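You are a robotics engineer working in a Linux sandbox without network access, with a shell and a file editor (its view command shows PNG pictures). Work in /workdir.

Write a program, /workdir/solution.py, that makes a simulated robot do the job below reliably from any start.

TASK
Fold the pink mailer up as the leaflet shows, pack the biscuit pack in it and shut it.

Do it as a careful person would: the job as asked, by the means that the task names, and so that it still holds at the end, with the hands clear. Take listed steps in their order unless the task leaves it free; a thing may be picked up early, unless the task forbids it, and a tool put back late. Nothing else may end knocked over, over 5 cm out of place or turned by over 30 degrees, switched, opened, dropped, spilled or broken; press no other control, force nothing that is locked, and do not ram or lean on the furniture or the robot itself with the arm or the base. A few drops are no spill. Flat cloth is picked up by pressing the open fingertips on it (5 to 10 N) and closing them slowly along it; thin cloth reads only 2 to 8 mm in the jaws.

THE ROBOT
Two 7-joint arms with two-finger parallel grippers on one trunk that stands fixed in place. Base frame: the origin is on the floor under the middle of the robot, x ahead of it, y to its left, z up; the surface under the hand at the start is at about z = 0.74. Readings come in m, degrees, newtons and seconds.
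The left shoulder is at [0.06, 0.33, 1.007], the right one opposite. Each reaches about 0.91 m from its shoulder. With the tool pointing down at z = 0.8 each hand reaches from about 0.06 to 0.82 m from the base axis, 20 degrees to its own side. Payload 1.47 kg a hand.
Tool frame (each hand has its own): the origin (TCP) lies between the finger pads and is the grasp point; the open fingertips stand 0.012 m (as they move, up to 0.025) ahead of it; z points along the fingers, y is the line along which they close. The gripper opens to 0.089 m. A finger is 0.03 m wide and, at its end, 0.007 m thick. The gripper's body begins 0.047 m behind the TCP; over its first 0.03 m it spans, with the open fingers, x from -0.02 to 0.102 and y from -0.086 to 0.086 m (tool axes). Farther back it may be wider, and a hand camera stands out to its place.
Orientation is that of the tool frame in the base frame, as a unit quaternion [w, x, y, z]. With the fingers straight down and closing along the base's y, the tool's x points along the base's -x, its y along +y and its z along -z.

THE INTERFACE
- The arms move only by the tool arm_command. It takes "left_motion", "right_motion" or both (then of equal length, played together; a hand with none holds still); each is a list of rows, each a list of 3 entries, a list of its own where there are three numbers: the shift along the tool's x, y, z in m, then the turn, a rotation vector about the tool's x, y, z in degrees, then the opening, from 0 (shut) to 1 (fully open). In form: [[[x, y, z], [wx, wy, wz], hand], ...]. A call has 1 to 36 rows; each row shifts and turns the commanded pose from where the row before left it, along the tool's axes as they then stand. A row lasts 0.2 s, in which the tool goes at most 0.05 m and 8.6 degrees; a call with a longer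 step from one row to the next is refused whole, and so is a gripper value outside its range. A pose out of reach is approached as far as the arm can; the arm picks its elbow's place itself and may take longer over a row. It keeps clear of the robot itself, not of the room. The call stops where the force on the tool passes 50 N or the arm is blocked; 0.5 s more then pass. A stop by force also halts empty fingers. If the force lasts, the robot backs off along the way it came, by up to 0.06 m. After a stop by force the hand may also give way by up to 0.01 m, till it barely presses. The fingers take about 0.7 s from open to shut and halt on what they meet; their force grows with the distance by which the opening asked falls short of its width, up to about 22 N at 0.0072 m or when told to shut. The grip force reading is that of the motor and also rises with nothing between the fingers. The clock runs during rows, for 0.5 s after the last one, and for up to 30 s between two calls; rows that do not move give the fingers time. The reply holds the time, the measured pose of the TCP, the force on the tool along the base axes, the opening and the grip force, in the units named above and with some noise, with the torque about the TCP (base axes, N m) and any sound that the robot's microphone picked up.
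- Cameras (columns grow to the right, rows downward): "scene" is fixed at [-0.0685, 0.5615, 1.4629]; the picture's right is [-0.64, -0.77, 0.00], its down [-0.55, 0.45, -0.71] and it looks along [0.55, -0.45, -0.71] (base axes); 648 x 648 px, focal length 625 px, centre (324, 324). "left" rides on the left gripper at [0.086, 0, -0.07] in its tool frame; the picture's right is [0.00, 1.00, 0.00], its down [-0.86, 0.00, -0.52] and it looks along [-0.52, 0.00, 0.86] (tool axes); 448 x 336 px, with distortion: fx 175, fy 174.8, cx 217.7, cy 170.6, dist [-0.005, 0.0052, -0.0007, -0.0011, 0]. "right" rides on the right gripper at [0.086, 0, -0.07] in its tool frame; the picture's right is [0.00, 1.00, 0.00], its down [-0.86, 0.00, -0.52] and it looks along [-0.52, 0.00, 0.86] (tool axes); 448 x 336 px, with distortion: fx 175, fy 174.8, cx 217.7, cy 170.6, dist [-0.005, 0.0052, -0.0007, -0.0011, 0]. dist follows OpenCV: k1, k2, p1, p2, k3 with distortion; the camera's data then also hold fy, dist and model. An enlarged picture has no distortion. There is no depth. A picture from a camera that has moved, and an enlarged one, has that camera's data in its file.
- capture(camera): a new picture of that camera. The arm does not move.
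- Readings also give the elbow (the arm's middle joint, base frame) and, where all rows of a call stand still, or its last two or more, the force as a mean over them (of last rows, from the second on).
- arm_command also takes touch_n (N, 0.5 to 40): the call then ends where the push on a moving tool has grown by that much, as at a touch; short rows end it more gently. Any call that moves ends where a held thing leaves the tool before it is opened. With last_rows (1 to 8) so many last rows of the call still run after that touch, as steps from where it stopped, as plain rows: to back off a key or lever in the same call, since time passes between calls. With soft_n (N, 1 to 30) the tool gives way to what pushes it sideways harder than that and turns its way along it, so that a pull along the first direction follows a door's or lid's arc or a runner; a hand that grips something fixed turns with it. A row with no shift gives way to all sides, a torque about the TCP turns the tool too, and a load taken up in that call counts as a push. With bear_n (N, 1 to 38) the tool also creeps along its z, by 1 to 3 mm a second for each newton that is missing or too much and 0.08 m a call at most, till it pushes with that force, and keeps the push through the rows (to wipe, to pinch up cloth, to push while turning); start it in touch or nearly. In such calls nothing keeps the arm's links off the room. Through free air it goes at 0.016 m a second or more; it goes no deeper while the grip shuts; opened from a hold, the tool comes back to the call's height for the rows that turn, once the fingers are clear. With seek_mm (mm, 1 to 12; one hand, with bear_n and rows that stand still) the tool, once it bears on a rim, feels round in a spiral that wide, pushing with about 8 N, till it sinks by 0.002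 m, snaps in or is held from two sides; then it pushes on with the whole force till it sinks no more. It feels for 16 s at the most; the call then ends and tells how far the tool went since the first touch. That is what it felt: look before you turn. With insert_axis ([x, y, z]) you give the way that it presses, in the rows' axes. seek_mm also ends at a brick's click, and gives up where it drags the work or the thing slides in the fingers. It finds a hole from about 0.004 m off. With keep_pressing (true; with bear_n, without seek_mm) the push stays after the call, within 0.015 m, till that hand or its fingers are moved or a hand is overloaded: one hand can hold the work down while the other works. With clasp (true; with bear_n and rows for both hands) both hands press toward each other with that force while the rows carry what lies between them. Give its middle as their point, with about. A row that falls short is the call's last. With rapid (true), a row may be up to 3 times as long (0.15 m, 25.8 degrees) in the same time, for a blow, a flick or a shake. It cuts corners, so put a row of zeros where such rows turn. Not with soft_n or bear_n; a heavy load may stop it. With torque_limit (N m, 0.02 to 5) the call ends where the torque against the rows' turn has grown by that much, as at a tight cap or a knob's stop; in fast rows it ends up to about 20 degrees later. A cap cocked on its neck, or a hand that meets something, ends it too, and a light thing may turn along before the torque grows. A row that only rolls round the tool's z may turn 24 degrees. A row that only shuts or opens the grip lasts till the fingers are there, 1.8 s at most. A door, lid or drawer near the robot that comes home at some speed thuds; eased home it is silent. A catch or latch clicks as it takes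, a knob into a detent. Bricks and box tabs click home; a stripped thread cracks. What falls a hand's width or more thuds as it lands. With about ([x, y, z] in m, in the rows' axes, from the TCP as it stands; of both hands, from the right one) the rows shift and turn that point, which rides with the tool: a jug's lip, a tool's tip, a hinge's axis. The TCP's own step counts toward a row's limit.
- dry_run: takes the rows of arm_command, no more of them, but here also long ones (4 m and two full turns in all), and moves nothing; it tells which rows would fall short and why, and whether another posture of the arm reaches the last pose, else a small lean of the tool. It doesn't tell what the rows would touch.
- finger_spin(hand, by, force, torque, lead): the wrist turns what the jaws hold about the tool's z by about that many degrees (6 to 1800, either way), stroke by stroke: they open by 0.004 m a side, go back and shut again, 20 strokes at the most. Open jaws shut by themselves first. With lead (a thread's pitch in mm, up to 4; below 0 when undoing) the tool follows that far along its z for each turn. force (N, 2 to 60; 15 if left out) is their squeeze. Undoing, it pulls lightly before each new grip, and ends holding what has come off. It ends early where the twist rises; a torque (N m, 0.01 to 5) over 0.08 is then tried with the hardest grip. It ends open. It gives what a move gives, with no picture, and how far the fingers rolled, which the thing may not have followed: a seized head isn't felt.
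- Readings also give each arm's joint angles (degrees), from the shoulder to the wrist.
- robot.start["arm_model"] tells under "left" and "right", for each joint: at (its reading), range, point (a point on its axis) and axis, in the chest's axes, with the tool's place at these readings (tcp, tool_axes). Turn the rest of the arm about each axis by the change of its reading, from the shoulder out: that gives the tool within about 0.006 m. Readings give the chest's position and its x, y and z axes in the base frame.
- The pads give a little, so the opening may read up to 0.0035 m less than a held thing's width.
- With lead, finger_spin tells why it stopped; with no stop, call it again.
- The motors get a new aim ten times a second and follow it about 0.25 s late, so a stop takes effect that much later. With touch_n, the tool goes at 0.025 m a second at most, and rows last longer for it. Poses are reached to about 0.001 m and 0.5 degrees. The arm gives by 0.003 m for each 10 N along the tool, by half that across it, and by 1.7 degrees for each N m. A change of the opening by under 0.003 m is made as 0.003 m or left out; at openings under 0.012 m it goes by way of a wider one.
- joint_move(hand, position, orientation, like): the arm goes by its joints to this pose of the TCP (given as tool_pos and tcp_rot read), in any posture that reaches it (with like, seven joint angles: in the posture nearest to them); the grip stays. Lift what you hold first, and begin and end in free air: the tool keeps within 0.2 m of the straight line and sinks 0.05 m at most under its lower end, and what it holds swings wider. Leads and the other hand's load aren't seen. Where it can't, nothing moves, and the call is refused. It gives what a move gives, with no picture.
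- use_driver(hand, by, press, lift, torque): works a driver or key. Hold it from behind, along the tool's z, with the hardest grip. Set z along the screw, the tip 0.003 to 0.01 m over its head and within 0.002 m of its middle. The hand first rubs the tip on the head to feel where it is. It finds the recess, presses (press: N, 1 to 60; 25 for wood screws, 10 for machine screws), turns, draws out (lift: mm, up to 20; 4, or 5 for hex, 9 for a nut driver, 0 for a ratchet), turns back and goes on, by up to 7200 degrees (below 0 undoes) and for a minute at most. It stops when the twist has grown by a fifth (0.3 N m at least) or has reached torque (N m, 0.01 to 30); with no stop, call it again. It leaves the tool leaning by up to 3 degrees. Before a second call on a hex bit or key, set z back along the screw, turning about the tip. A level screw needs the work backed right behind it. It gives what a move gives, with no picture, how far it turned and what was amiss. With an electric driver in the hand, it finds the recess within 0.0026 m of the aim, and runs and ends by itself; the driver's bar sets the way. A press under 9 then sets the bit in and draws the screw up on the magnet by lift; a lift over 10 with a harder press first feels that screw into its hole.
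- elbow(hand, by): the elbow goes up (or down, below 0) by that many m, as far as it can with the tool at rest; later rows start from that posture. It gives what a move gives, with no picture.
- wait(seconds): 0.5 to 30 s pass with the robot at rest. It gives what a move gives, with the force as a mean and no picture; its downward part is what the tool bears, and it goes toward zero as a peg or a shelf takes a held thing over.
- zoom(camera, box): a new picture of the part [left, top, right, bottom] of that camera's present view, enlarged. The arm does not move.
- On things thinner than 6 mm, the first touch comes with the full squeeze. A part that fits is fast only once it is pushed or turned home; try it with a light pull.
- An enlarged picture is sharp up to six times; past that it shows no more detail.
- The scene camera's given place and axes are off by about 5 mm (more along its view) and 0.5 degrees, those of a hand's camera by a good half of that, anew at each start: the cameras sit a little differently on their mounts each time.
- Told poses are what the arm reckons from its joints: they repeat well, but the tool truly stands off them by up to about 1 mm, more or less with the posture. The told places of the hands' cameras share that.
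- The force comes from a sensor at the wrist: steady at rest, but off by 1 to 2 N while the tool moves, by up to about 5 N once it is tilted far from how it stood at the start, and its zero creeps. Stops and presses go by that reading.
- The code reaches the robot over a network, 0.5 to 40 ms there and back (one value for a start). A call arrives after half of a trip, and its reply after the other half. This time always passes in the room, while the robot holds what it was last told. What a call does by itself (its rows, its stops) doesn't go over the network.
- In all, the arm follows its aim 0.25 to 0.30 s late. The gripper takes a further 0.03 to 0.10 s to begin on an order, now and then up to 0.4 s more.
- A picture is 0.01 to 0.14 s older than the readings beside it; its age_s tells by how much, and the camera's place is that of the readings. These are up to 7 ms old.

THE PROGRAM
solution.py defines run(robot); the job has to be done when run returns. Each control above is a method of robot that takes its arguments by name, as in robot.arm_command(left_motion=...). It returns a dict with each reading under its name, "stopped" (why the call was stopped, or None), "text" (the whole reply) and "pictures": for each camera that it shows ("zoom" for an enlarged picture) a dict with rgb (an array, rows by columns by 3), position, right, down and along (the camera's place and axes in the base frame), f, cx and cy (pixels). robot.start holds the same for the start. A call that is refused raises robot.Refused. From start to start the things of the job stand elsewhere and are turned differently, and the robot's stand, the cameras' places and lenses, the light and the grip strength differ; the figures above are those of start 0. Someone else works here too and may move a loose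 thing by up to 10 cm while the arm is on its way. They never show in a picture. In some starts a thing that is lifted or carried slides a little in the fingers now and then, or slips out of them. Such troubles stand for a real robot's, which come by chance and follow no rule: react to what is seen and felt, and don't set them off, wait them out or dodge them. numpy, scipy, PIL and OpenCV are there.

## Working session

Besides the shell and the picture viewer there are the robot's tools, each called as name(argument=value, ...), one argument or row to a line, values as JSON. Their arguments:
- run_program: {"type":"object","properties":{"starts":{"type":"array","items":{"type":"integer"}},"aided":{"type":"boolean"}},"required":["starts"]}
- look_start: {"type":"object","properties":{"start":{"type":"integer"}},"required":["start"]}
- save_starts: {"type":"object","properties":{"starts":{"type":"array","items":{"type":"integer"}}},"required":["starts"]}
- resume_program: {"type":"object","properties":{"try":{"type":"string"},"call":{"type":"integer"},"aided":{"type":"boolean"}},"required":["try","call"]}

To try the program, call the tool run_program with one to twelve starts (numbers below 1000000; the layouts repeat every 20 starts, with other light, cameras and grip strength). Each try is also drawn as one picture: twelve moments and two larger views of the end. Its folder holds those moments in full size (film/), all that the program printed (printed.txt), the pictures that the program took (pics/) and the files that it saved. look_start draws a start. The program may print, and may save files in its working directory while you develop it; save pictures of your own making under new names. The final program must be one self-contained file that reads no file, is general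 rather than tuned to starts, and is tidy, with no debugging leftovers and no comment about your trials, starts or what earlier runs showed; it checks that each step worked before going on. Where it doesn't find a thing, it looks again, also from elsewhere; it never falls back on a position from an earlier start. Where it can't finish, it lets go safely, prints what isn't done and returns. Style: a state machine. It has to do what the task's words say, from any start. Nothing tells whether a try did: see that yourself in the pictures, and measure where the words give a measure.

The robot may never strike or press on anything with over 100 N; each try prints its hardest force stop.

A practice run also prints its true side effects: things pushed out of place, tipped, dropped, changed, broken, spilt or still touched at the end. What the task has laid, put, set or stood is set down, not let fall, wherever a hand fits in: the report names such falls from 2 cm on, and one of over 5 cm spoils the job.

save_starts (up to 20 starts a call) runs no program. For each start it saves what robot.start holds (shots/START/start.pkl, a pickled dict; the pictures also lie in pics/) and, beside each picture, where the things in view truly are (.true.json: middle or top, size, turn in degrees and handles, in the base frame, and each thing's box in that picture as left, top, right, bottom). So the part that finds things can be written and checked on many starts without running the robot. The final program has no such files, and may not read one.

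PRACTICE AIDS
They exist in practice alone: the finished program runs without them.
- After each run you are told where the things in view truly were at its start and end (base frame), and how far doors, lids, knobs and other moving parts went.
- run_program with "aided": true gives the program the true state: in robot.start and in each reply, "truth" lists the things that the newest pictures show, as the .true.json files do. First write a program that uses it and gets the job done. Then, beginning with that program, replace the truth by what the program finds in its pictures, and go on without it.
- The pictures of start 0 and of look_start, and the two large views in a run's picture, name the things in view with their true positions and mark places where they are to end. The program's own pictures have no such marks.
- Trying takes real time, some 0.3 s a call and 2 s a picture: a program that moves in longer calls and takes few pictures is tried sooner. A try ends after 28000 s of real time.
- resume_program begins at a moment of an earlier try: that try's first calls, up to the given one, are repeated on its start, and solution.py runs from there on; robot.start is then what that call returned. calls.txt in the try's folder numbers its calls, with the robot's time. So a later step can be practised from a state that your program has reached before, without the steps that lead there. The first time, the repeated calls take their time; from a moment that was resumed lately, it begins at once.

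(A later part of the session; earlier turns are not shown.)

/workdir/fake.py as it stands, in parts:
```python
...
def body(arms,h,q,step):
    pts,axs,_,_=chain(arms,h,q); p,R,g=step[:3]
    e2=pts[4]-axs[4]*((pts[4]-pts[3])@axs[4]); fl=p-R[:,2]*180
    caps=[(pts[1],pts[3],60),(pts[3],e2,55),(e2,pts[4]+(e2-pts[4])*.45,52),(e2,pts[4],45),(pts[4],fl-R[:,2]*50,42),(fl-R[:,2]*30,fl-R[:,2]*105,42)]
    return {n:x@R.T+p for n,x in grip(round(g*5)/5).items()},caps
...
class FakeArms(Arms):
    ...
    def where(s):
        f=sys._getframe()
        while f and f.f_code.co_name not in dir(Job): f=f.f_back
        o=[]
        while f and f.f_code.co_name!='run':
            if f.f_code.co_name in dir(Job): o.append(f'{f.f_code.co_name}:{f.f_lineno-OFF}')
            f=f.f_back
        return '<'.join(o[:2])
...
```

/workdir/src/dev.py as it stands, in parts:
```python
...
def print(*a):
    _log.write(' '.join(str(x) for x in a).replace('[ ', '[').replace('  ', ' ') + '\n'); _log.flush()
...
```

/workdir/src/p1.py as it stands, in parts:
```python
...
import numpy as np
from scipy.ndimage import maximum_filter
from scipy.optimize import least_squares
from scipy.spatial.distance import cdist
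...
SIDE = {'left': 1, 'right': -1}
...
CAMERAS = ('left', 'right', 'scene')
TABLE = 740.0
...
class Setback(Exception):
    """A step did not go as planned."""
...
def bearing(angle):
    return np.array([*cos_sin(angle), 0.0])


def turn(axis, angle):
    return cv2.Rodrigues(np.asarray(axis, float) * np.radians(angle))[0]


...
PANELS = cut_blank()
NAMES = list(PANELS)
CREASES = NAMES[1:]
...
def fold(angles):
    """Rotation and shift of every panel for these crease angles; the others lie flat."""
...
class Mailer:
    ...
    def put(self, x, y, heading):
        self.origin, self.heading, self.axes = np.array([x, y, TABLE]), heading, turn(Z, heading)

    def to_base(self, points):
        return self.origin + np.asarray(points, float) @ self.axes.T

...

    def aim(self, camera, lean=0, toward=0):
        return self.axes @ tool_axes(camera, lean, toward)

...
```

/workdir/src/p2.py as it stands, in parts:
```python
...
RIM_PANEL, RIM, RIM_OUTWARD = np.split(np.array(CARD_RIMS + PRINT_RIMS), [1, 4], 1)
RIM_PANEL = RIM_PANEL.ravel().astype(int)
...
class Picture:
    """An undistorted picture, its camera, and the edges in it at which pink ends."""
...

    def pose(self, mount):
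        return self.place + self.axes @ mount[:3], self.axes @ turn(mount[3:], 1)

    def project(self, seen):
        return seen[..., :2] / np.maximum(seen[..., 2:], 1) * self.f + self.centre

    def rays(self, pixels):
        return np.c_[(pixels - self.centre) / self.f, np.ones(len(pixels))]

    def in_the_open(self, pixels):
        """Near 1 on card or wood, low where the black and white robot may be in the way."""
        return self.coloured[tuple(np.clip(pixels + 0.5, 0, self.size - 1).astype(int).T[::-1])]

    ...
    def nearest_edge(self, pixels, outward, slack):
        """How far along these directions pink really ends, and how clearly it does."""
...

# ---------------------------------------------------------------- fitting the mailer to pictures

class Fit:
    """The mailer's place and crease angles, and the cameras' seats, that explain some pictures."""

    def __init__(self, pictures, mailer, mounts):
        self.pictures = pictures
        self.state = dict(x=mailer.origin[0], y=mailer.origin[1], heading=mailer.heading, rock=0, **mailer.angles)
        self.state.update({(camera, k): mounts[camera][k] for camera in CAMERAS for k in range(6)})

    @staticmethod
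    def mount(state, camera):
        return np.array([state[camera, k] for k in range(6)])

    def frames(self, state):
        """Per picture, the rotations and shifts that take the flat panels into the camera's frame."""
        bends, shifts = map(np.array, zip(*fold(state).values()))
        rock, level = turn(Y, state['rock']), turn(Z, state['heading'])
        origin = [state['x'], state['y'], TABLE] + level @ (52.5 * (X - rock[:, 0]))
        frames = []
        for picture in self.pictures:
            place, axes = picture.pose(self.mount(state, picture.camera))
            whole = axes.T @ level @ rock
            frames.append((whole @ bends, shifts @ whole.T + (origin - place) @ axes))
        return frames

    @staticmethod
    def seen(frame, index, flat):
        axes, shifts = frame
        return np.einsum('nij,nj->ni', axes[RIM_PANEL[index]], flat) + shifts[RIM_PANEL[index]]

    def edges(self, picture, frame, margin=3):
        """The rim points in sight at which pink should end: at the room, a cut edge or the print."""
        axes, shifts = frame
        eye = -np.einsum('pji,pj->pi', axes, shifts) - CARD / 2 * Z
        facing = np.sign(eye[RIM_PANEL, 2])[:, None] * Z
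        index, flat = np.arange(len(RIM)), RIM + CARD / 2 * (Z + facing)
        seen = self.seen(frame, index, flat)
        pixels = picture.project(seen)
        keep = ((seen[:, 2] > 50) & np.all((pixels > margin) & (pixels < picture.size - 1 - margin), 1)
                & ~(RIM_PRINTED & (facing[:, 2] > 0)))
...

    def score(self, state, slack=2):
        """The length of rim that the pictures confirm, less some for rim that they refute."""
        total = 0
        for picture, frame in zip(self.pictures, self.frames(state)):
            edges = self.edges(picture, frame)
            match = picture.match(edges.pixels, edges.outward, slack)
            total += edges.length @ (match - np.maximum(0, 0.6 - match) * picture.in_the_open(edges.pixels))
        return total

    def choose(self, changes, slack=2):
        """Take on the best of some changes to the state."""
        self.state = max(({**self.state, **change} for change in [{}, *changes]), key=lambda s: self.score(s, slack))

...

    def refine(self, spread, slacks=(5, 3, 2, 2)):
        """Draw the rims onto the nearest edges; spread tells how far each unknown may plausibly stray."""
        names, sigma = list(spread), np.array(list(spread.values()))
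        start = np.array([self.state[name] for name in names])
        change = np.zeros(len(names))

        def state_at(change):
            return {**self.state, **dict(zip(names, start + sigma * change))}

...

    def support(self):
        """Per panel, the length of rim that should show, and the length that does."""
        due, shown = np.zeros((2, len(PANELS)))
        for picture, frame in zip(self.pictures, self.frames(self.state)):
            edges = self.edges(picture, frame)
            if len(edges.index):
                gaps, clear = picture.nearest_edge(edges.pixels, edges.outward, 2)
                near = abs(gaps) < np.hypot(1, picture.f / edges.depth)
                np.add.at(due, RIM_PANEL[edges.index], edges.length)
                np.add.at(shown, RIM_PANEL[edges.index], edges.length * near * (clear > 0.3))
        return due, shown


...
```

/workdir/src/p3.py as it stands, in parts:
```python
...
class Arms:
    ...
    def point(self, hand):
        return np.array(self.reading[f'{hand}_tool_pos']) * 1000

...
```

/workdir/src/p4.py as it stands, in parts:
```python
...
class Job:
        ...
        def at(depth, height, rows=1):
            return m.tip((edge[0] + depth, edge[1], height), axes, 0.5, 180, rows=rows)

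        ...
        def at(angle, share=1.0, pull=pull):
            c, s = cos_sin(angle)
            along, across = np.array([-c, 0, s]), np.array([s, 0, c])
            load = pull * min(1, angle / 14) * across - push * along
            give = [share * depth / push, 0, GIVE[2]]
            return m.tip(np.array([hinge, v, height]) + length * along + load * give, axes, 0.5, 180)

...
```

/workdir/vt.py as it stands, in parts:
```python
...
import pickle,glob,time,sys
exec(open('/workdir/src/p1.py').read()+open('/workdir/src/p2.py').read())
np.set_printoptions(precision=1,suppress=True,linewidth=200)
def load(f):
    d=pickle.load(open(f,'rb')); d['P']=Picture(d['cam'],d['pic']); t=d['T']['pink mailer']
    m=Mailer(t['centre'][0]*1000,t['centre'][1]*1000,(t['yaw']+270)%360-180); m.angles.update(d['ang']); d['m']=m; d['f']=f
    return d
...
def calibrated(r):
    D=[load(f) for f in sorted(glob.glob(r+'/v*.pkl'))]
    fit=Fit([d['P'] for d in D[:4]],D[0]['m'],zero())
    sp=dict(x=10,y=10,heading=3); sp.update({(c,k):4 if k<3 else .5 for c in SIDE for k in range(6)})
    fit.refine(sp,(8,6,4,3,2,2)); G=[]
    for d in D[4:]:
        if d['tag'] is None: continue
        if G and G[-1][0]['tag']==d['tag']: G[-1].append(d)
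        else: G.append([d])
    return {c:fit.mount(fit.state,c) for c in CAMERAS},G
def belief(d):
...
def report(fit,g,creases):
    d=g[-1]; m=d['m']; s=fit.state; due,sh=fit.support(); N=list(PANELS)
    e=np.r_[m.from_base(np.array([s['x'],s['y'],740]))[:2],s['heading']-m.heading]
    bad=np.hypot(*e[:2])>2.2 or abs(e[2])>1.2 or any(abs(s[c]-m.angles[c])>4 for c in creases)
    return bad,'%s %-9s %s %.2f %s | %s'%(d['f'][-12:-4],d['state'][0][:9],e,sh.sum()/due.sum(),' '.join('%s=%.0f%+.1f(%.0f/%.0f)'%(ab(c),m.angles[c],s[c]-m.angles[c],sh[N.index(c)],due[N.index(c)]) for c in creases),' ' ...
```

```bash
cd /workdir && export OMP_NUM_THREADS=1 && cp -r src src_051 && python - <<'E'
s=open('src/p2.py').read()
a=s.index("# ---------------------------------------------------------------- fitting the mailer")
head=s[:a]; body=s[a:]
edges=body[body.index("    def edges("):body.index("    def choose")]
refine=body[body.index("    def refine("):body.index("    def support")]
s=head+'''# ---------------------------------------------------------------- fitting the mailer to pictures

SWEEPS = {'front': (-4, 125, 3), 'back': (-3, 120, 1.5), 'lid': (-50, 97, 1.5), 'tuck': (-12, 125, 3),
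          'ear': (-36, 130, 4), 'wing': (-16, 130, 4), 'outer': (-2, 97, 2), 'top': (0, 100, 3), 'inner': (0, 110, 4)}


def branch(crease):
    """The panels that move with a crease."""
    return [crease] + [name for child in CREASES if PANELS[child].parent == crease for name in branch(child)]


def leeway(place, creases, seat):
    """How far the mailer's place, its creases and the cameras' seats may stray in a fit."""
    return {'x': place, 'y': place, 'heading': place / 3, 'rock': 0.2,
            **{crease: 8 if crease in creases else 1 for crease in CREASES},
            **{(camera, k): seat if k < 3 else seat / 8 for camera in CAMERAS for k in range(6)}}


class Fit:
    """The mailer's place and crease angles, and the cameras' seats, that explain some pictures.

    A half folded blank can also rock on its back crease, so that it lies on its lid end.
    """

    def __init__(self, pictures, mailer, seats):
        self.pictures = pictures
        self.state = dict(x=mailer.origin[0], y=mailer.origin[1], heading=mailer.heading, rock=0, **mailer.angles)
        self.state.update({(camera, k): seats[camera][k] for camera in CAMERAS for k in range(6)})

    @staticmethod
    def seat(state, camera):
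        return np.array([state[camera, k] for k in range(6)])

    def frames(self, state):
        """Per picture, the rotations and shifts that take the flat panels into the camera's frame."""
        bends, shifts = map(np.array, zip(*fold(state).values()))
        rock, level = turn(Y, state['rock']), turn(Z, state['heading'])
        origin = [state['x'], state['y'], TABLE] + level @ (52.5 * (X - rock[:, 0]))
        frames = []
        for picture in self.pictures:
            place, axes = picture.pose(self.seat(state, picture.camera))
            whole = axes.T @ level @ rock
            frames.append((whole @ bends, shifts @ whole.T + (origin - place) @ axes))
        return frames

    @staticmethod
    def seen(frame, index, flat):
        axes, shifts = frame
        return np.einsum('nij,nj->ni', axes[RIM_PANEL[index]], flat) + shifts[RIM_PANEL[index]]

'''+edges+'''    def choose(self, changes):
        """Take on the best of some changes to the state, if any is for the better."""
        self.state = max(({**self.state, **change} for change in [{}, *changes]), key=self.score)

    def slide(self, reach, swing, step, slack):
        """Shift and turn the whole mailer to where most of its rims meet edges."""
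        s = self.state
        grid = np.arange(-reach, reach + 1, step)
        shifts = np.array([(s['x'] + x, s['y'] + y, 0) for x in grid for y in grid])
        twists = np.linspace(-swing, swing, 2 * round(2.5 * swing / step) + 1)
        scores = np.zeros((len(twists), len(shifts)))
        for picture, frame in zip(self.pictures, self.frames(s)):
            edges = self.edges(picture, frame, -2 * reach)
            place, axes = picture.pose(self.seat(s, picture.camera))
            points = self.seen(frame, edges.index, edges.flat) @ axes.T + place - [s['x'], s['y'], 0]
            beyond = edges.outward @ axes[:, :2].T
            for row, twist in zip(scores, twists):
                pixels = picture.project((shifts - place)[:, None] @ axes + points @ turn(Z, twist).T @ axes)
                row += picture.match(pixels, beyond @ turn(Z, twist).T @ axes, slack) @ edges.length
        n, k = np.unravel_index(scores.argmax(), scores.shape)
        self.state = {**s, 'x': shifts[k, 0], 'y': shifts[k, 1], 'heading': s['heading'] + twists[n]}

    def sweep(self, creases, seat):
        """Try each crease through its whole range, beginning from the expected and from other shapes."""
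        start, results = self.state, []
        chained = [c for c in creases if PANELS[c].parent in creases or len(set(branch(c)) & set(creases)) > 1]
        for guess in [{}] + [dict.fromkeys(chained, angle) for angle in (0, 45) if chained]:
            self.state = {**start, **guess}
            for _ in range(2):
                for crease in sorted(creases, key=CREASES.index):
                    angles = np.arange(*SWEEPS[crease.split()[-1]])
                    self.choose({crease: angle} for angle in angles)
                    if crease == 'back':
                        self.choose({'back': a, 'rock': rock} for a in angles[(angles > 0) & (angles < 40)]
                                    for rock in (0, a))
                self.refine(leeway(4, creases, seat), (4, 3, 2))
            results.append(self.state)
        self.state = max(results, key=lambda state: self.score(state) + 15 * (state is results[0]))

'''+refine+'''    def evidence(self):
        """Per picture and panel, the length of rim that is confirmed and the length that is refuted."""
        lengths = np.zeros((2, len(self.pictures), len(PANELS)))
        for n, (picture, frame) in enumerate(zip(self.pictures, self.frames(self.state))):
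            edges = self.edges(picture, frame)
            if len(edges.index):
                gaps, clear = picture.nearest_edge(edges.pixels, edges.outward, 2)
                found = (abs(gaps) < np.hypot(1, picture.f / edges.depth)) & (clear > 0.3)
                for row, share in zip(lengths, (found, ~found * picture.in_the_open(edges.pixels))):
                    np.add.at(row[n], RIM_PANEL[edges.index], edges.length * share)
        return lengths

    def holds(self):
        confirmed, refuted = self.evidence().sum((1, 2))
        return confirmed > 300 + 1.5 * refuted

    def confirmed(self, creases):
        """The angles of these creases; not a number for one whose panels are not seen to be there."""
        lengths, angles = self.evidence().sum(1), {}
        for crease in creases:
            confirmed, refuted = lengths[:, [NAMES.index(name) for name in branch(crease)]].sum(1)
            angles[crease] = self.state[crease] if confirmed > 15 + 0.7 * refuted else np.nan
        return angles

    def tell(self, mailer):
        mailer.put(self.state['x'], self.state['y'], self.state['heading'])
        mailer.angles.update({crease: self.state[crease] for crease in CREASES})


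# ---------------------------------------------------------------- the pack

def draw_pack():
    """Points on the pack and their pinkness: a pink, a brown and a green ring, and a green label."""
    along, across = (grid.ravel() for grid in np.mgrid[-60:61:3, -21:22:3])
    ring = [np.hypot(along - middle, across) for middle in (-39, 0, 39)]
    label = (along > 8) & (along < 31)
    pink = np.select([label, *((radius > 5) & (radius < 17) for radius in ring)], [-1.1, 1, 0.2, -0.9])
    return np.c_[along, across, np.where(label, 21, 13)], (pink - pink.mean()) / np.linalg.norm(pink - pink.mean())


PACK_POINTS, PACK_PATTERN = draw_pack()
Pack = namedtuple('Pack', 'centre along likeness')


def match_pack(picture, seat, floor):
    """The best match for the pack, lying level on a height, round the green patches of a picture."""
    place, axes = picture.pose(seat)
    _, _, stats, middles = cv2.connectedComponentsWithStats((picture.pink < -0.13).astype(np.uint8))
    best = Pack(None, None, 0)

    def match(centre, reach, step, bearings):
        grid = np.arange(-reach, reach + 0.1, step)
        found = []
        for along in bearings:
            centres = centre(along) + np.array([(x, y, 0) for x in grid for y in grid])
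            pixels = picture.project((centres[:, None] + PACK_POINTS @ turn(Z, along).T - place) @ axes)
            pink = np.clip(cv2.remap(picture.pink, pixels.astype(np.float32), None, cv2.INTER_LINEAR), -0.3, 0.3)
            likeness = pink @ PACK_PATTERN / np.sqrt(len(PACK_PATTERN) * (pink.var(1) + 0.03 ** 2))
            found.append(Pack(centres[likeness.argmax()], along, likeness.max()))
        return max(found, key=lambda pack: pack.likeness)

    for patch in 1 + np.argsort(-stats[1:, cv2.CC_STAT_AREA])[:4]:
        ray = axes @ picture.rays(middles[patch][None])[0]
        green = place + ray * (floor + 17 - place[2]) / min(ray[2], -0.1) - 17 * Z
        rough = match(lambda along: green - 29 * bearing(along), 12, 4, range(0, 360, 10))
        fine = match(lambda along: rough.centre, 4, 1, rough.along + np.arange(-10, 11))
        best = max(best, fine, key=lambda pack: pack.likeness)
    return best


# ---------------------------------------------------------------- the eyes

class Eyes:
    """Takes pictures, and keeps the knowledge of the mailer and of the cameras' seats up to date."""

    def __init__(self, robot, arms):
        self.robot, self.arms = robot, arms
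        self.seats = {camera: np.zeros(6) for camera in CAMERAS}
        self.lenses = {}
        for camera, data in robot.start['pictures'].items():
            place, axes = np.array(data['position']) * 1000, np.transpose([data['right'], data['down'], data['along']])
            if camera in SIDE:
                place, axes = (place - arms.point(camera)) @ arms.axes(camera), arms.axes(camera).T @ axes
            self.lenses[camera] = place, axes, data['f'], (data['cx'], data['cy']), data['rgb'].shape[1::-1]

    def view(self, camera, points=None):
        """An enlarged picture of the part of the view that holds these points, or of all of it."""
        place, axes, f, centre, size = self.lenses[camera]
        box = whole = np.r_[0, 0, size]
        if points is not None:
            if camera in SIDE:
                points = (points - self.arms.point(camera)) @ self.arms.axes(camera)
            seen = (points - place) @ axes
            pixels = seen[:, :2] / np.maximum(seen[:, 2:], 1) * f + centre
            box = np.clip(np.r_[pixels.min(0) - 25, pixels.max(0) + 25], 0, [*size, *size])
        box = box if min(box[2:] - box[:2]) > 60 else whole
        return Picture(camera, self.robot.zoom(camera=camera, box=box.astype(int).tolist())['pictures']['zoom'])

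    def search(self, mailer, reach, creases):
        """Look for the mailer with all cameras, far round the place where it is thought to be."""
        fit = Fit([self.view(camera) for camera in CAMERAS], mailer, self.seats)
        fit.slide(reach, 60, 12, 6)
        fit.refine(leeway(15, (), 1), (8, 6, 4))
        fit.sweep(creases, 3)
        if fit.holds():
            fit.tell(mailer)
        return fit.holds()

    def calibrate(self, mailer, pictures):
        """Learn from pictures of the flat blank, taken from all round, how the cameras really sit."""
        fit = Fit(pictures, mailer, dict.fromkeys(CAMERAS, np.zeros(6)))
        fit.refine({**leeway(10, (), 4), **dict.fromkeys(CREASES, 0.2)}, (8, 6, 4, 3, 2, 2))
        confirmed, refuted = fit.evidence().sum(2)
        if np.any((confirmed < 3 * refuted + 100) & [picture.camera in SIDE for picture in pictures]):
            raise Setback('the views of the blank do not agree')
        self.seats = {camera: fit.seat(fit.state, camera) for camera in CAMERAS}
        fit.tell(mailer)

    def measure(self, mailer, cameras, creases):
        """Find the mailer's exact place and the angles of some creases."""
        fit = Fit([self.view(camera, mailer.corners()) for camera in cameras], mailer, self.seats)
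        fit.slide(12, 6, 3, 2)
        fit.refine(leeway(4, (), 0.4), (4, 3))
        fit.sweep(creases, 0.4)
        if not fit.holds():
            raise Setback('the mailer is not as it was expected')
        fit.tell(mailer)
        return fit.confirmed(creases)

    def find_pack(self, camera, floor=TABLE, near=None):
        """The pack as one camera sees it, or None."""
        around = None if near is None else near + 90 * np.array([X, -X, Y, -Y])
        pack = match_pack(self.view(camera, around), self.seats[camera], floor)
        return pack if pack.likeness > 0.68 else None
'''
s=s.replace("def pose(self, mount):\n        return self.place + self.axes @ mount[:3], self.axes @ turn(mount[3:], 1)","def pose(self, seat):\n        \"\"\"The camera's true place and axes, given its seat: a shift and a turn off the told ones.\"\"\"\n        return self.place + self.axes @ seat[:3], self.axes @ turn(seat[3:], 1)")
s=s.replace("def score(self, state, slack=2):","def score(self, state):").replace("match = picture.match(edges.pixels, edges.outward, slack)","match = picture.match(edges.pixels, edges.outward, 2)")
open('src/p2.py','w').write(s)
s=open('src/p1.py').read()
s=s.replace("from scipy.ndimage import maximum_filter\n","")
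s=s.replace('''    def aim(self''','''    def corners(self):
        return self.to_base([axes @ (u, v, 0) + shift for name, (axes, shift) in fold(self.angles).items()
                             for u, v in PANELS[name].outline])

    def aim(self''')
open('src/p1.py','w').write(s)
s=open('vt.py').read()
s=s.replace("fit.mount(","fit.seat(").replace("due,sh=fit.support(); N=list(PANELS)","sh,due=fit.evidence().sum(1); N=list(PANELS); B=lambda v,c: sum(v[N.index(x)] for x in branch(c))").replace("sh[N.index(c)],due[N.index(c)]","B(sh,c),B(due,c)").replace("%s %.2f %s | %s'","%s %s %s | %s'").replace("sh.sum()/due.sum()","'%.0f/%.0f'%(sh.sum(),due.sum())")
s=s.replace("or any(abs(s[c]-m.angles[c])>4 for c in creases)","or any(not abs(a-m.angles[c])<(4 if c.split()[-1] not in('top','inner') else 16) for c,a in fit.confirmed(creases).items()) or sh.sum()<400+3*due.sum()")
s+='''
def solve(fit,creases):
    fit.slide(12, 6, 3, 2); fit.refine(leeway(4, (), 0.4), (4, 3)); fit.sweep(creases, 0.4)
'''
open('vt.py','w').write(s)
E
cat > /tmp/a.py <<'E'
exec(open('/workdir/vt.py').read())
for r in sorted(glob.glob('runs/051_*')+glob.glob('runs/048_*')):
    mounts,G=calibrated(r); o=[]
    D=[load(f) for f in sorted(glob.glob(r+'/v*.pkl'))[-20:]]
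    for d in D:
        if d['state'][0] not in ('pack','shut'): continue
        t=d['T']['biscuit pack']; c=np.array(t['centre'])*1000; t0=time.time(); p=match_pack(d['P'],mounts[d['cam']],c[2]-10.5)
        o.append('%s%s %.2f'%(d['f'][-7:-4],d['cam'][0],p.likeness)+(' %s'%np.r_[((p.centre-c)@turn(Z,t['yaw']))[:2],(p.along-t['yaw']+180)%360-180] if p.likeness>.5 else ''))
    print(r,*o,time.time()-t0)
import json
for s in range(20):
    st=pickle.load(open(f'shots/{s}/start.pkl','rb'))
    t=json.load(open(glob.glob(f'shots/{s}/pics/*scene*.true.json')[0])); t=t['things'] if isinstance(t,dict) else t
    t={x['name']:x for x in t}['biscuit pack']; c=np.array(t['centre'])*1000; o=[]
    for cam in CAMERAS:
        p=match_pack(Picture(cam,st['pictures'][cam]),np.zeros(6),740); o.append('%s %.2f'%(cam[0],p.likeness)+(' %s'%np.r_[((p.centre-c)@turn(Z,t['yaw']))[:2],(p.along-t['yaw']+180)%360-180].round() if p.likeness>.5 else ''))
    print(s,*o)
E
python /tmp/a.py | sed 's/  */ /g'
```

```text
runs/048_start1 209r 0.87 [-0.5 0.2 0. ] 212r 0.89 [0.4 0.6 0. ] 215l 0.78 [ 40.9 2.8 -149. ] 217r 0.76 [ 40.3 -23.5 102. ] 222r 0.91 [1.1 0.1 0. ] 224l 0.88 [ 0.7 -0.1 0. ] 225r 0.91 [ 1.2 -0.1 0. ] 237r 0.00 0.00042557716369628906
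runs/048_start8 211r 0.87 [-0.4 0.3 1. ] 214r 0.91 [0.7 0. 1. ] 217l 0.78 [ 13.1 -32.6 -14. ] 219r 0.87 [-0.8 -0.8 -1. ] 224r 0.87 [-0.2 0.5 0. ] 226l 0.90 [ 1.1 -0.5 0. ] 227r 0.87 [-0.2 0.4 0. ] 239r 0.00 0.0004982948303222656
runs/051_start26 254r 0.88 [0.2 0.6 0. ] 255s 0.67 [-5.1 12.6 10. ] 258r 0.89 [0.1 0.6 1. ] 261l 0.77 [ 1.8 -4.1 41. ] 263r 0.76 [ 42.1 -23. 105. ] 268r 0.90 [1.4 0.2 0. ] 270l 0.86 [-0.4 0.2 0. ] 271r 0.90 [1.3 0.1 0. ] 285r 0.00 286l 0.00 287r 0.00 0.0004279613494873047
runs/051_start33 212r 0.89 [ 2. -1.5 0. ] 213s 0.61 [24.9 -3.3 57. ] 216r 0.89 [ 0.2 -0. 0. ] 219l 0.77 [ 46.1 -2.4 122. ] 221r 0.76 [ 41.4 -24.7 104. ] 226r 0.90 [1.2 1.7 1. ] 228l 0.85 [-0.6 -1.2 2. ] 229r 0.89 [1.3 1.6 1. ] 243r 0.00 244l 0.00 245r 0.00 0.0004181861877441406
runs/051_start39 210r 0.87 [-1. 0.5 0. ] 211s 0.73 [ 51.8 -10.5 73. ] 214r 0.89 [-0.3 0.9 0. ] 217l 0.71 [ 23.6 7.3 -137. ] 219r 0.76 [ 42.2 -24. 106. ] 224r 0.90 [ 0.7 -0.2 0. ] 226l 0.86 [-0.3 -0.3 0. ] 227r 0.90 [ 0.6 -0.4 0. ] 241r 0.00 242l 0.00 243r 0.00 0.0002560615539550781
runs/051_start44 211r 0.88 [ 0.1 -1. 0. ] 212s 0.82 [ 6.7 -6.6 0. ] 215r 0.91 [ 0.8 -0.9 0. ] 218l 0.00 220r 0.87 [-0.7 -1.2 -1. ] 225r 0.86 [ 0.2 -0.5 0. ] 227l 0.89 [ 2.1 -1. 0. ] 229r 0.86 [-1. -0. 0.] 243r 0.00 244l 0.00 245r 0.00 246l 0.00 247r 0.00 261r 0.00 262l 0.00 263r 0.00 0.000408172607421875
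runs/051_start52 212r 0.87 [-1.5 -0. 1. ] 213s 0.86 [-4.9 -7.4 -1. ] 216r 0.90 [-0. 0.2 1. ] 219l 0.72 [ 25.5 -75.8 74. ] 221r 0.87 [-2. 0.1 0. ] 226r 0.86 [-0.4 -1.6 0. ] 228l 0.89 [ 0.8 -0. 0. ] 229r 0.86 [-0.6 -1.7 0. ] 243r 0.00 244l 0.00 245r 0.00 0.00025653839111328125
runs/051_start67 210r 0.82 [ 2.7 -3.5 -2. ] 211s 0.00 214r 0.90 [ 1.6 -0.8 0. ] 217l 0.68 [ 22.7 -49.9 57. ] 219r 0.87 [-0.5 -3.3 -2. ] 224r 0.86 [-1. 1.1 -2. ] 226l 0.90 [-0.7 -1.3 -1. ] 227r 0.87 [-1. 1.1 -1. ] 241r 0.00 242l 0.00 243r 0.00 0.0002636909484863281
0 l 0.86 [-3. 6. 1.] r 0.89 [2. 4. 0.] s 0.85 [ 1. -2. 1.]
1 l 0.79 [-8. 5. 0.] r 0.87 [-3. -1. 0.] s 0.78 [-6. 2. 1.]
2 l 0.85 [ 5. 2. -2.] r 0.89 [ 2. -4. 0.] s 0.80 [15. 11. 8.]
3 l 0.81 [-3. -0. 0.] r 0.88 [-3. -2. 0.] s 0.78 [ 5. 15. -1.]
4 l 0.84 [2. 7. 1.] r 0.87 [ 1. -1. 0.] s 0.81 [12. -0. 0.]
5 l 0.80 [-7. 1. 0.] r 0.89 [2. 0. 0.] s 0.63 [ 49. 28. -90.]
6 l 0.77 [-3. 8. -1.] r 0.89 [-0. -2. 1.] s 0.89 [3. 1. 0.]
7 l 0.87 [-2. -7. -1.] r 0.91 [-5. 3. 0.] s 0.88 [-5. 8. 0.]
8 l 0.85 [3. 8. 2.] r 0.88 [4. 2. 1.] s 0.79 [ 13. -14. 0.]
9 l 0.00 r 0.90 [ 1. -2. 0.] s 0.91 [15. 3. 0.]
10 l 0.00 r 0.88 [-0. -1. 0.] s 0.87 [-7. -2. 1.]
11 l 0.86 [ 4. 1. -1.] r 0.90 [ 1. -0. 0.] s 0.86 [ 5. -5. 0.]
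12 l 0.00 r 0.89 [-0. 0. 0.] s 0.84 [ 6. 1. -3.]
13 l 0.61 [ 37. 19. -38.] r 0.89 [ 1. 1. -1.] s 0.81 [2. 2. 0.]
14 l 0.86 [10. -1. -1.] r 0.88 [1. 0. 1.] s 0.90 [2. 7. 1.]
15 l 0.84 [ 4. 4. -3.] r 0.88 [6. 4. 1.] s 0.81 [ -0. -13. -1.]
16 l 0.00 r 0.88 [ 4. -0. -1.] s 0.91 [10. -6. 0.]
17 l 0.59 [ 56. -61. 98.] r 0.89 [-1. -2. 0.] s 0.80 [ -4. -11. 0.]
18 l 0.00 r 0.90 [-2. 1. 0.] s 0.81 [-0. -9. 2.]
19 l 0.00 r 0.84 [1. 1. 0.] s 0.85 [3. 4. 0.]
```

```bash
cd /workdir && export OMP_NUM_THREADS=1 && python - <<'E'
s=open('src/p2.py').read()
s=s.replace("    return np.c_[along, across, np.where(label, 21, 13)], (pink - pink.mean()) / np.linalg.norm(pink - pink.mean())\n","    return np.c_[along, across, np.where(label, 21, 13)], pink\n")
s=s.replace('''def match_pack(''','''def pack_likeness(pink):
    """Correlation of sampled pinkness with the pack's, over its whole length and over each end."""
    total = 0
    for part in (abs(PACK_POINTS[:, 0]) < 65, PACK_POINTS[:, 0] < 0, PACK_POINTS[:, 0] >= 0):
        pattern = PACK_PATTERN[part] - PACK_PATTERN[part].mean()
        total += pink[:, part] @ pattern / part.sum() / pattern.std() / np.hypot(pink[:, part].std(1), 0.02)
    return total / 3


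def match_pack(''')
s=s.replace("likeness = pink @ PACK_PATTERN / np.sqrt(len(PACK_PATTERN) * (pink.var(1) + 0.03 ** 2))","likeness = pack_likeness(pink)")
open('src/p2.py','w').write(s)
E
python /tmp/a.py | sed 's/  */ /g; s/ 0.000.*//' | cut -c1-330
```

```text
runs/048_start1 209r 0.80 [-0.5 0.2 0. ] 212r 0.84 [0.4 0.6 0. ] 215l 0.58 [ 39.9 2.1 -151. ] 217r 0.66 [-0.2 2.4 0. ] 222r 0.86 [1.1 0.1 0. ] 224l 0.81 [ 0.7 -0.1 0. ] 225r 0.86 [ 1.2 -0.1 0. ] 237r 0.00
runs/048_start8 211r 0.81 [-0.4 0.3 1. ] 214r 0.87 [-0.3 0.3 1. ] 217l 0.55 [ 14.2 -34. -9. ] 219r 0.81 [-0.8 -0.8 -1. ] 224r 0.80 [-0.2 0.5 0. ] 226l 0.85 [ 1.1 -0.5 0. ] 227r 0.80 [-1.1 -0.1 0. ] 239r 0.00
runs/051_start26 254r 0.82 [0.2 0.6 0. ] 255s 0.58 [ -8. -10.4 -25. ] 258r 0.83 [0.1 0.6 1. ] 261l 0.57 [ 42.5 -5.4 140. ] 263r 0.68 [-1.1 1.6 0. ] 268r 0.85 [1.4 0.2 0. ] 270l 0.77 [-0.4 0.2 0. ] 271r 0.85 [1.3 0.1 0. ] 285r 0.00 286l 0.00 287r 0.00
runs/051_start33 212r 0.84 [ 2. -1.5 0. ] 213s 0.45 216r 0.83 [ 0.2 -0. 0. ] 219l 0.58 [ 47.3 -3.1 121. ] 221r 0.65 [-0.5 0.1 1. ] 226r 0.84 [1.2 1.7 1. ] 228l 0.77 [-0.9 -0.9 2. ] 229r 0.84 [0.4 1.2 1. ] 243r 0.00 244l 0.00 245r 0.00
runs/051_start39 210r 0.81 [-1. 0.5 0. ] 211s 0.55 [ 77. 3.3 153. ] 214r 0.83 [-0.3 0.9 0. ] 217l 0.50 219r 0.65 [-1.5 -0.2 1. ] 224r 0.85 [ 0.7 -0.2 0. ] 226l 0.77 [-0.3 -0.3 0. ] 227r 0.85 [ 0.6 -0.4 0. ] 241r 0.00 242l 0.00 243r 0.00
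runs/051_start44 211r 0.82 [ 0.1 -1. 0. ] 212s 0.71 [ 6.7 -6.6 0. ] 215r 0.87 [ 0.8 -0.9 0. ] 218l 0.00 220r 0.81 [-0.7 -1.2 -1. ] 225r 0.79 [-1.2 -0.1 0. ] 227l 0.84 [ 2.1 -1. 0. ] 229r 0.79 [-1. -0. 0.] 243r 0.00 244l 0.00 245r 0.00 246l 0.00 247r 0.00 261r 0.00 262l 0.00 263r 0.00
runs/051_start52 212r 0.81 [-1.5 -0. 1. ] 213s 0.78 [-4.9 -7.4 -1. ] 216r 0.85 [-0. 0.2 1. ] 219l 0.52 [ 35.2 -70.5 86. ] 221r 0.81 [-2. 0.1 0. ] 226r 0.79 [-0.4 -1.6 0. ] 228l 0.85 [ 0.8 -0. 0. ] 229r 0.79 [-0.6 -1.7 0. ] 243r 0.00 244l 0.00 245r 0.00
runs/051_start67 210r 0.72 [ 2.7 -3.5 -2. ] 211s 0.00 214r 0.85 [ 1.6 -0.8 0. ] 217l 0.49 219r 0.81 [-0.5 -3.3 -2. ] 224r 0.79 [-1. 1.1 -2. ] 226l 0.86 [-0.7 -1.3 -1. ] 227r 0.80 [-1. 1.1 -1. ] 241r 0.00 242l 0.00 243r 0.00
0 l 0.76 [-3. 6. 2.] r 0.84 [2. 4. 0.] s 0.76 [ 1. -2. 1.]
1 l 0.64 [-8. 5. 0.] r 0.80 [-3. -1. 0.] s 0.62 [-6. 2. 1.]
2 l 0.76 [ 4. 2. -2.] r 0.83 [ 2. -4. 0.] s 0.69 [15. 11. 8.]
3 l 0.68 [-3. -0. 0.] r 0.82 [-3. -1. 0.] s 0.62 [ 8. 15. -1.]
4 l 0.75 [2. 7. 0.] r 0.81 [ 1. -1. 0.] s 0.68 [12. -0. 0.]
5 l 0.66 [-7. 1. 0.] r 0.83 [2. 0. 0.] s 0.47
6 l 0.60 [-4. 8. -1.] r 0.84 [-0. -2. 1.] s 0.83 [3. 1. 0.]
7 l 0.79 [-2. -7. -1.] r 0.86 [-5. 3. 0.] s 0.81 [-5. 8. 0.]
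8 l 0.76 [2. 8. 1.] r 0.82 [4. 2. 1.] s 0.72 [ 13. -14. 0.]
9 l 0.00 r 0.85 [ 1. -2. 0.] s 0.86 [15. 3. 0.]
10 l 0.00 r 0.82 [-0. -1. 0.] s 0.79 [-7. -2. 1.]
11 l 0.79 [ 4. 1. -1.] r 0.85 [-0. -0. 0.] s 0.78 [ 5. -5. 0.]
12 l 0.00 r 0.84 [-0. 0. 0.] s 0.75 [ 6. 1. -3.]
13 l 0.42 r 0.83 [ 1. 1. -1.] s 0.68 [2. 2. 0.]
14 l 0.77 [ 9. -1. -1.] r 0.82 [1. 1. 1.] s 0.84 [1. 7. 1.]
15 l 0.74 [ 4. 4. -3.] r 0.81 [6. 4. 1.] s 0.69 [ -1. -14. -1.]
16 l 0.00 r 0.82 [ 4. -0. -1.] s 0.87 [10. -6. 0.]
17 l 0.38 r 0.83 [-1. -2. 0.] s 0.67 [ -4. -11. 0.]
18 l 0.00 r 0.85 [-2. 0. 0.] s 0.69 [-1. -9. 3.]
19 l 0.00 r 0.74 [1. 1. 0.] s 0.77 [3. 4. 0.]
```

```bash
cd /workdir && ls && wc -l src/*.py && cat B && cat LL && cat src/p1.py
```

```text
B
L
LL
__pycache__
card.py
clr.py
e.py
fake.py
geo.py
lib.py
lib0.py
model.pkl
mont.py
pics
poses.pkl
pv.py
runs
shots
solution.py
src
src_051
start0
steps.py
t.py
t2.py
v
vt.py
  100 src/dev.py
  166 src/p1.py
  408 src/p2.py
  148 src/p3.py
  556 src/p4.py
 1378 total
#!/bin/bash
# dev build; extra python lines as arguments
cd /workdir; cat src/p1.py src/p2.py src/p3.py src/p4.py src/dev.py > solution.py; for a in "$@"; do echo "$a" >> solution.py; done; python -m py_compile solution.py
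#!/bin/bash
# summary of the last run call
cd /workdir; n=${1:-$(ls runs | tail -1 | cut -d_ -f1)}
for d in runs/${n}_*; do echo "# $d"; python - $d <<'E'
import sys,re
seen=set(); prev=''
for l in open(sys.argv[1]+'/log.txt'):
    l=l.rstrip()
    if l.startswith('=='):
        k=l.split(' call')[0]
        if k in seen: print('REPEAT',l,'|',prev)
        seen.add(k)
    elif l.startswith(' look'): prev=l
    elif re.match(r'Setback|The |Not|end|Trace|\w+Error| ?STOP| ?BAD',l): print(l[:200])
E
done
"""Fold the pink mailer as its leaflet shows, put the biscuit pack in and shut the lid.

Lengths are millimetres, angles degrees, forces newtons. The mailer's own frame has its origin on
the table under the middle of the base, with u toward the lid, v to the left and z up. Level
directions are given as bearings in that frame: 0 toward the lid, 90 to the left.
"""
import re
from collections import Counter, namedtuple

import cv2
import numpy as np
from scipy.optimize import least_squares
from scipy.spatial.distance import cdist
from scipy.spatial.transform import Rotation

X, Y, Z = np.eye(3)
SIDE = {'left': 1, 'right': -1}
OTHER = {'left': 'right', 'right': 'left'}
CAMERAS = ('left', 'right', 'scene')
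TABLE = 740.0
CARD = 3.0
SPAN = 88.8


class Setback(Exception):
    """A step did not go as planned."""


# ---------------------------------------------------------------- geometry

def cos_sin(angle):
    return np.cos(np.radians(angle)), np.sin(np.radians(angle))


def bearing(angle):
    return np.array([*cos_sin(angle), 0.0])


def turn(axis, angle):
    return cv2.Rodrigues(np.asarray(axis, float) * np.radians(angle))[0]


def turn_between(start, end):
    """Rotation vector, in the axes of start, that leads from one orientation to another."""
    return np.degrees(Rotation.from_matrix(start.T @ end).as_rotvec())


def tool_axes(camera, lean=0, toward=0):
    """Fingers down, the hand's camera on one bearing and the wrist leaning toward another."""
    return turn(bearing(toward + 90), lean) @ turn(Z, camera) @ np.diag([1.0, -1.0, -1.0])


def finger_reach(opening):
    """How far the fingertips stand ahead of the TCP; they swing on 55 mm links."""
    return np.sqrt(55 ** 2 - (SPAN / 2 * opening - 9.5) ** 2) - 30.45


Step = namedtuple('Step', 'point axes opening rows', defaults=(None, None, None, 1))
STILL = Step(rows=2)


# ---------------------------------------------------------------- the mailer

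Panel = namedtuple('Panel', 'parent hinge axis outline')


def cut_blank():
    """The panels of the flat blank, each after the one that it is hinged to."""
    def mirror(points, u, v):
        return [(u * a, v * b) for a, b in points]

    def both(half, u, v):
        return half + mirror(half[::-1], u, v)

    notch = [(-105.2 + 11 * s, 11 * c) for c, s in map(cos_sin, (0, 30, 60, 80))]
    corner = [(231 + 22 * s, 55 + 22 * c) for c, s in map(cos_sin, (0, 22, 45, 68, 90))]
    ear = [(55.5, 90), (55.5, 133), (59.5, 137.4), (87, 137.4), (101.3, 112.6), (102.7, 90)]
    wing = [(108, 82), (109.2, 89), (112.5, 96.3), (118, 103), (127.2, 111.2), (138.3, 118.8),
            (150.5, 125.3), (184.1, 125.3), (199.6, 82)]
    outer = both([(53.7, 93.2), (53.7, 146.4)], -1, 1)
    top = both([(49.7, 146.4), (49.7, 153.1)], -1, 1)
    inner = both([(49.6, 153.1), (46.7, 202.8), (37, 202.8), (37, 205.1), (17, 205.1), (17, 202.8)], -1, 1)
    panels = {
        'base': Panel(None, None, None, both([(-52.5, 93.2), (52.5, 93.2)], 1, -1)),
        'front': Panel('base', (-52.5, 0), Y, both([(-52.5, 90), (-105.2, 90)] + notch, 1, -1)),
        'back': Panel('base', (52.5, 0), -Y, both([(52.5, 90), (105.6, 90)], 1, -1)),
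        'lid': Panel('back', (105.6, 0), -Y, both([(105.6, 82), (207.2, 82)], 1, -1)),
        'tuck': Panel('lid', (207.2, 0), -Y, both([(207.2, 77)] + corner, 1, -1))}
    for side, s in SIDE.items():
        for name, parent, v, outline in (
                ('front ear', 'front', 90, mirror(ear, -1, 1)), ('back ear', 'back', 90, ear),
                ('wing', 'lid', 82, wing), ('outer', 'base', 93.2, outer),
                ('top', f'{side} outer', 146.4, top), ('inner', f'{side} top', 153.1, inner)):
            panels[f'{side} {name}'] = Panel(parent, (0, s * v), s * X, mirror(outline, 1, s))
    return panels


PANELS = cut_blank()
NAMES = list(PANELS)
CREASES = NAMES[1:]
SLOTS = [[(16.4 * u, 83.6 * v), (38.1 * u, 83.6 * v), (38.1 * u, 88.7 * v), (16.4 * u, 88.7 * v)]
         for u in (1, -1) for v in (1, -1)]


def fold(angles):
    """Rotation and shift of every panel for these crease angles; the others lie flat."""
    places = {'base': (np.eye(3), np.zeros(3))}
    for name, panel in PANELS.items():
        if panel.parent:
            axes, shift = places[panel.parent]
            bend = turn(panel.axis, angles.get(name, 0))
            hinge = np.array([*panel.hinge, CARD / 2])
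            places[name] = axes @ bend, shift + axes @ (hinge - bend @ hinge)
    return places


def folded(panel, point, angles):
    """Where a point of the flat blank gets to, and the normal of its panel's outer face."""
    axes, shift = fold(angles)[panel]
    return axes @ point + shift, -axes[:, 2]


def side_angles(side, outer, top, inner):
    return {f'{side} outer': outer, f'{side} top': top, f'{side} inner': inner}


class Mailer:
    """Where the mailer lies and how far each crease is folded."""

    def __init__(self, x, y, heading):
        self.angles = {name: 0.0 for name in PANELS if name != 'base'}
        self.put(x, y, heading)

    def put(self, x, y, heading):
        self.origin, self.heading, self.axes = np.array([x, y, TABLE]), heading, turn(Z, heading)

    def to_base(self, points):
        return self.origin + np.asarray(points, float) @ self.axes.T

    def from_base(self, points):
        return (points - self.origin) @ self.axes

    def corners(self):
        return self.to_base([axes @ (u, v, 0) + shift for name, (axes, shift) in fold(self.angles).items()
                             for u, v in PANELS[name].outline])

    def aim(self, camera, lean=0, toward=0):
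        return self.axes @ tool_axes(camera, lean, toward)

    def tip(self, point, axes, opening=0, finger=None, out=0, rows=1):
        """The step that brings the middle between the fingertips to a point.

        With finger, it is the tip of the finger on that bearing, out millimetres behind its pad.
        """
        side = 0 if finger is None else np.sign(axes[:, 1] @ self.axes @ bearing(finger))
        offset = [0, side * (SPAN / 2 * opening + out), finger_reach(opening)]
        return Step(self.to_base(point) - axes @ offset, axes, opening, rows)

    def touch(self, panel, u, v, axes, angles):
        """The step in which the shut fingers meet a panel's outer face, folded to these angles."""
        point, normal = folded(panel, (u, v, 0), angles)
        x, y, z = -axes.T @ self.axes @ normal
        bulk = max(14.5 * abs(x) + 6.5 * abs(y), 8 * abs(x) + 13.5 * abs(y) - 10 * z)
        return self.tip(point + normal * bulk, axes)
```

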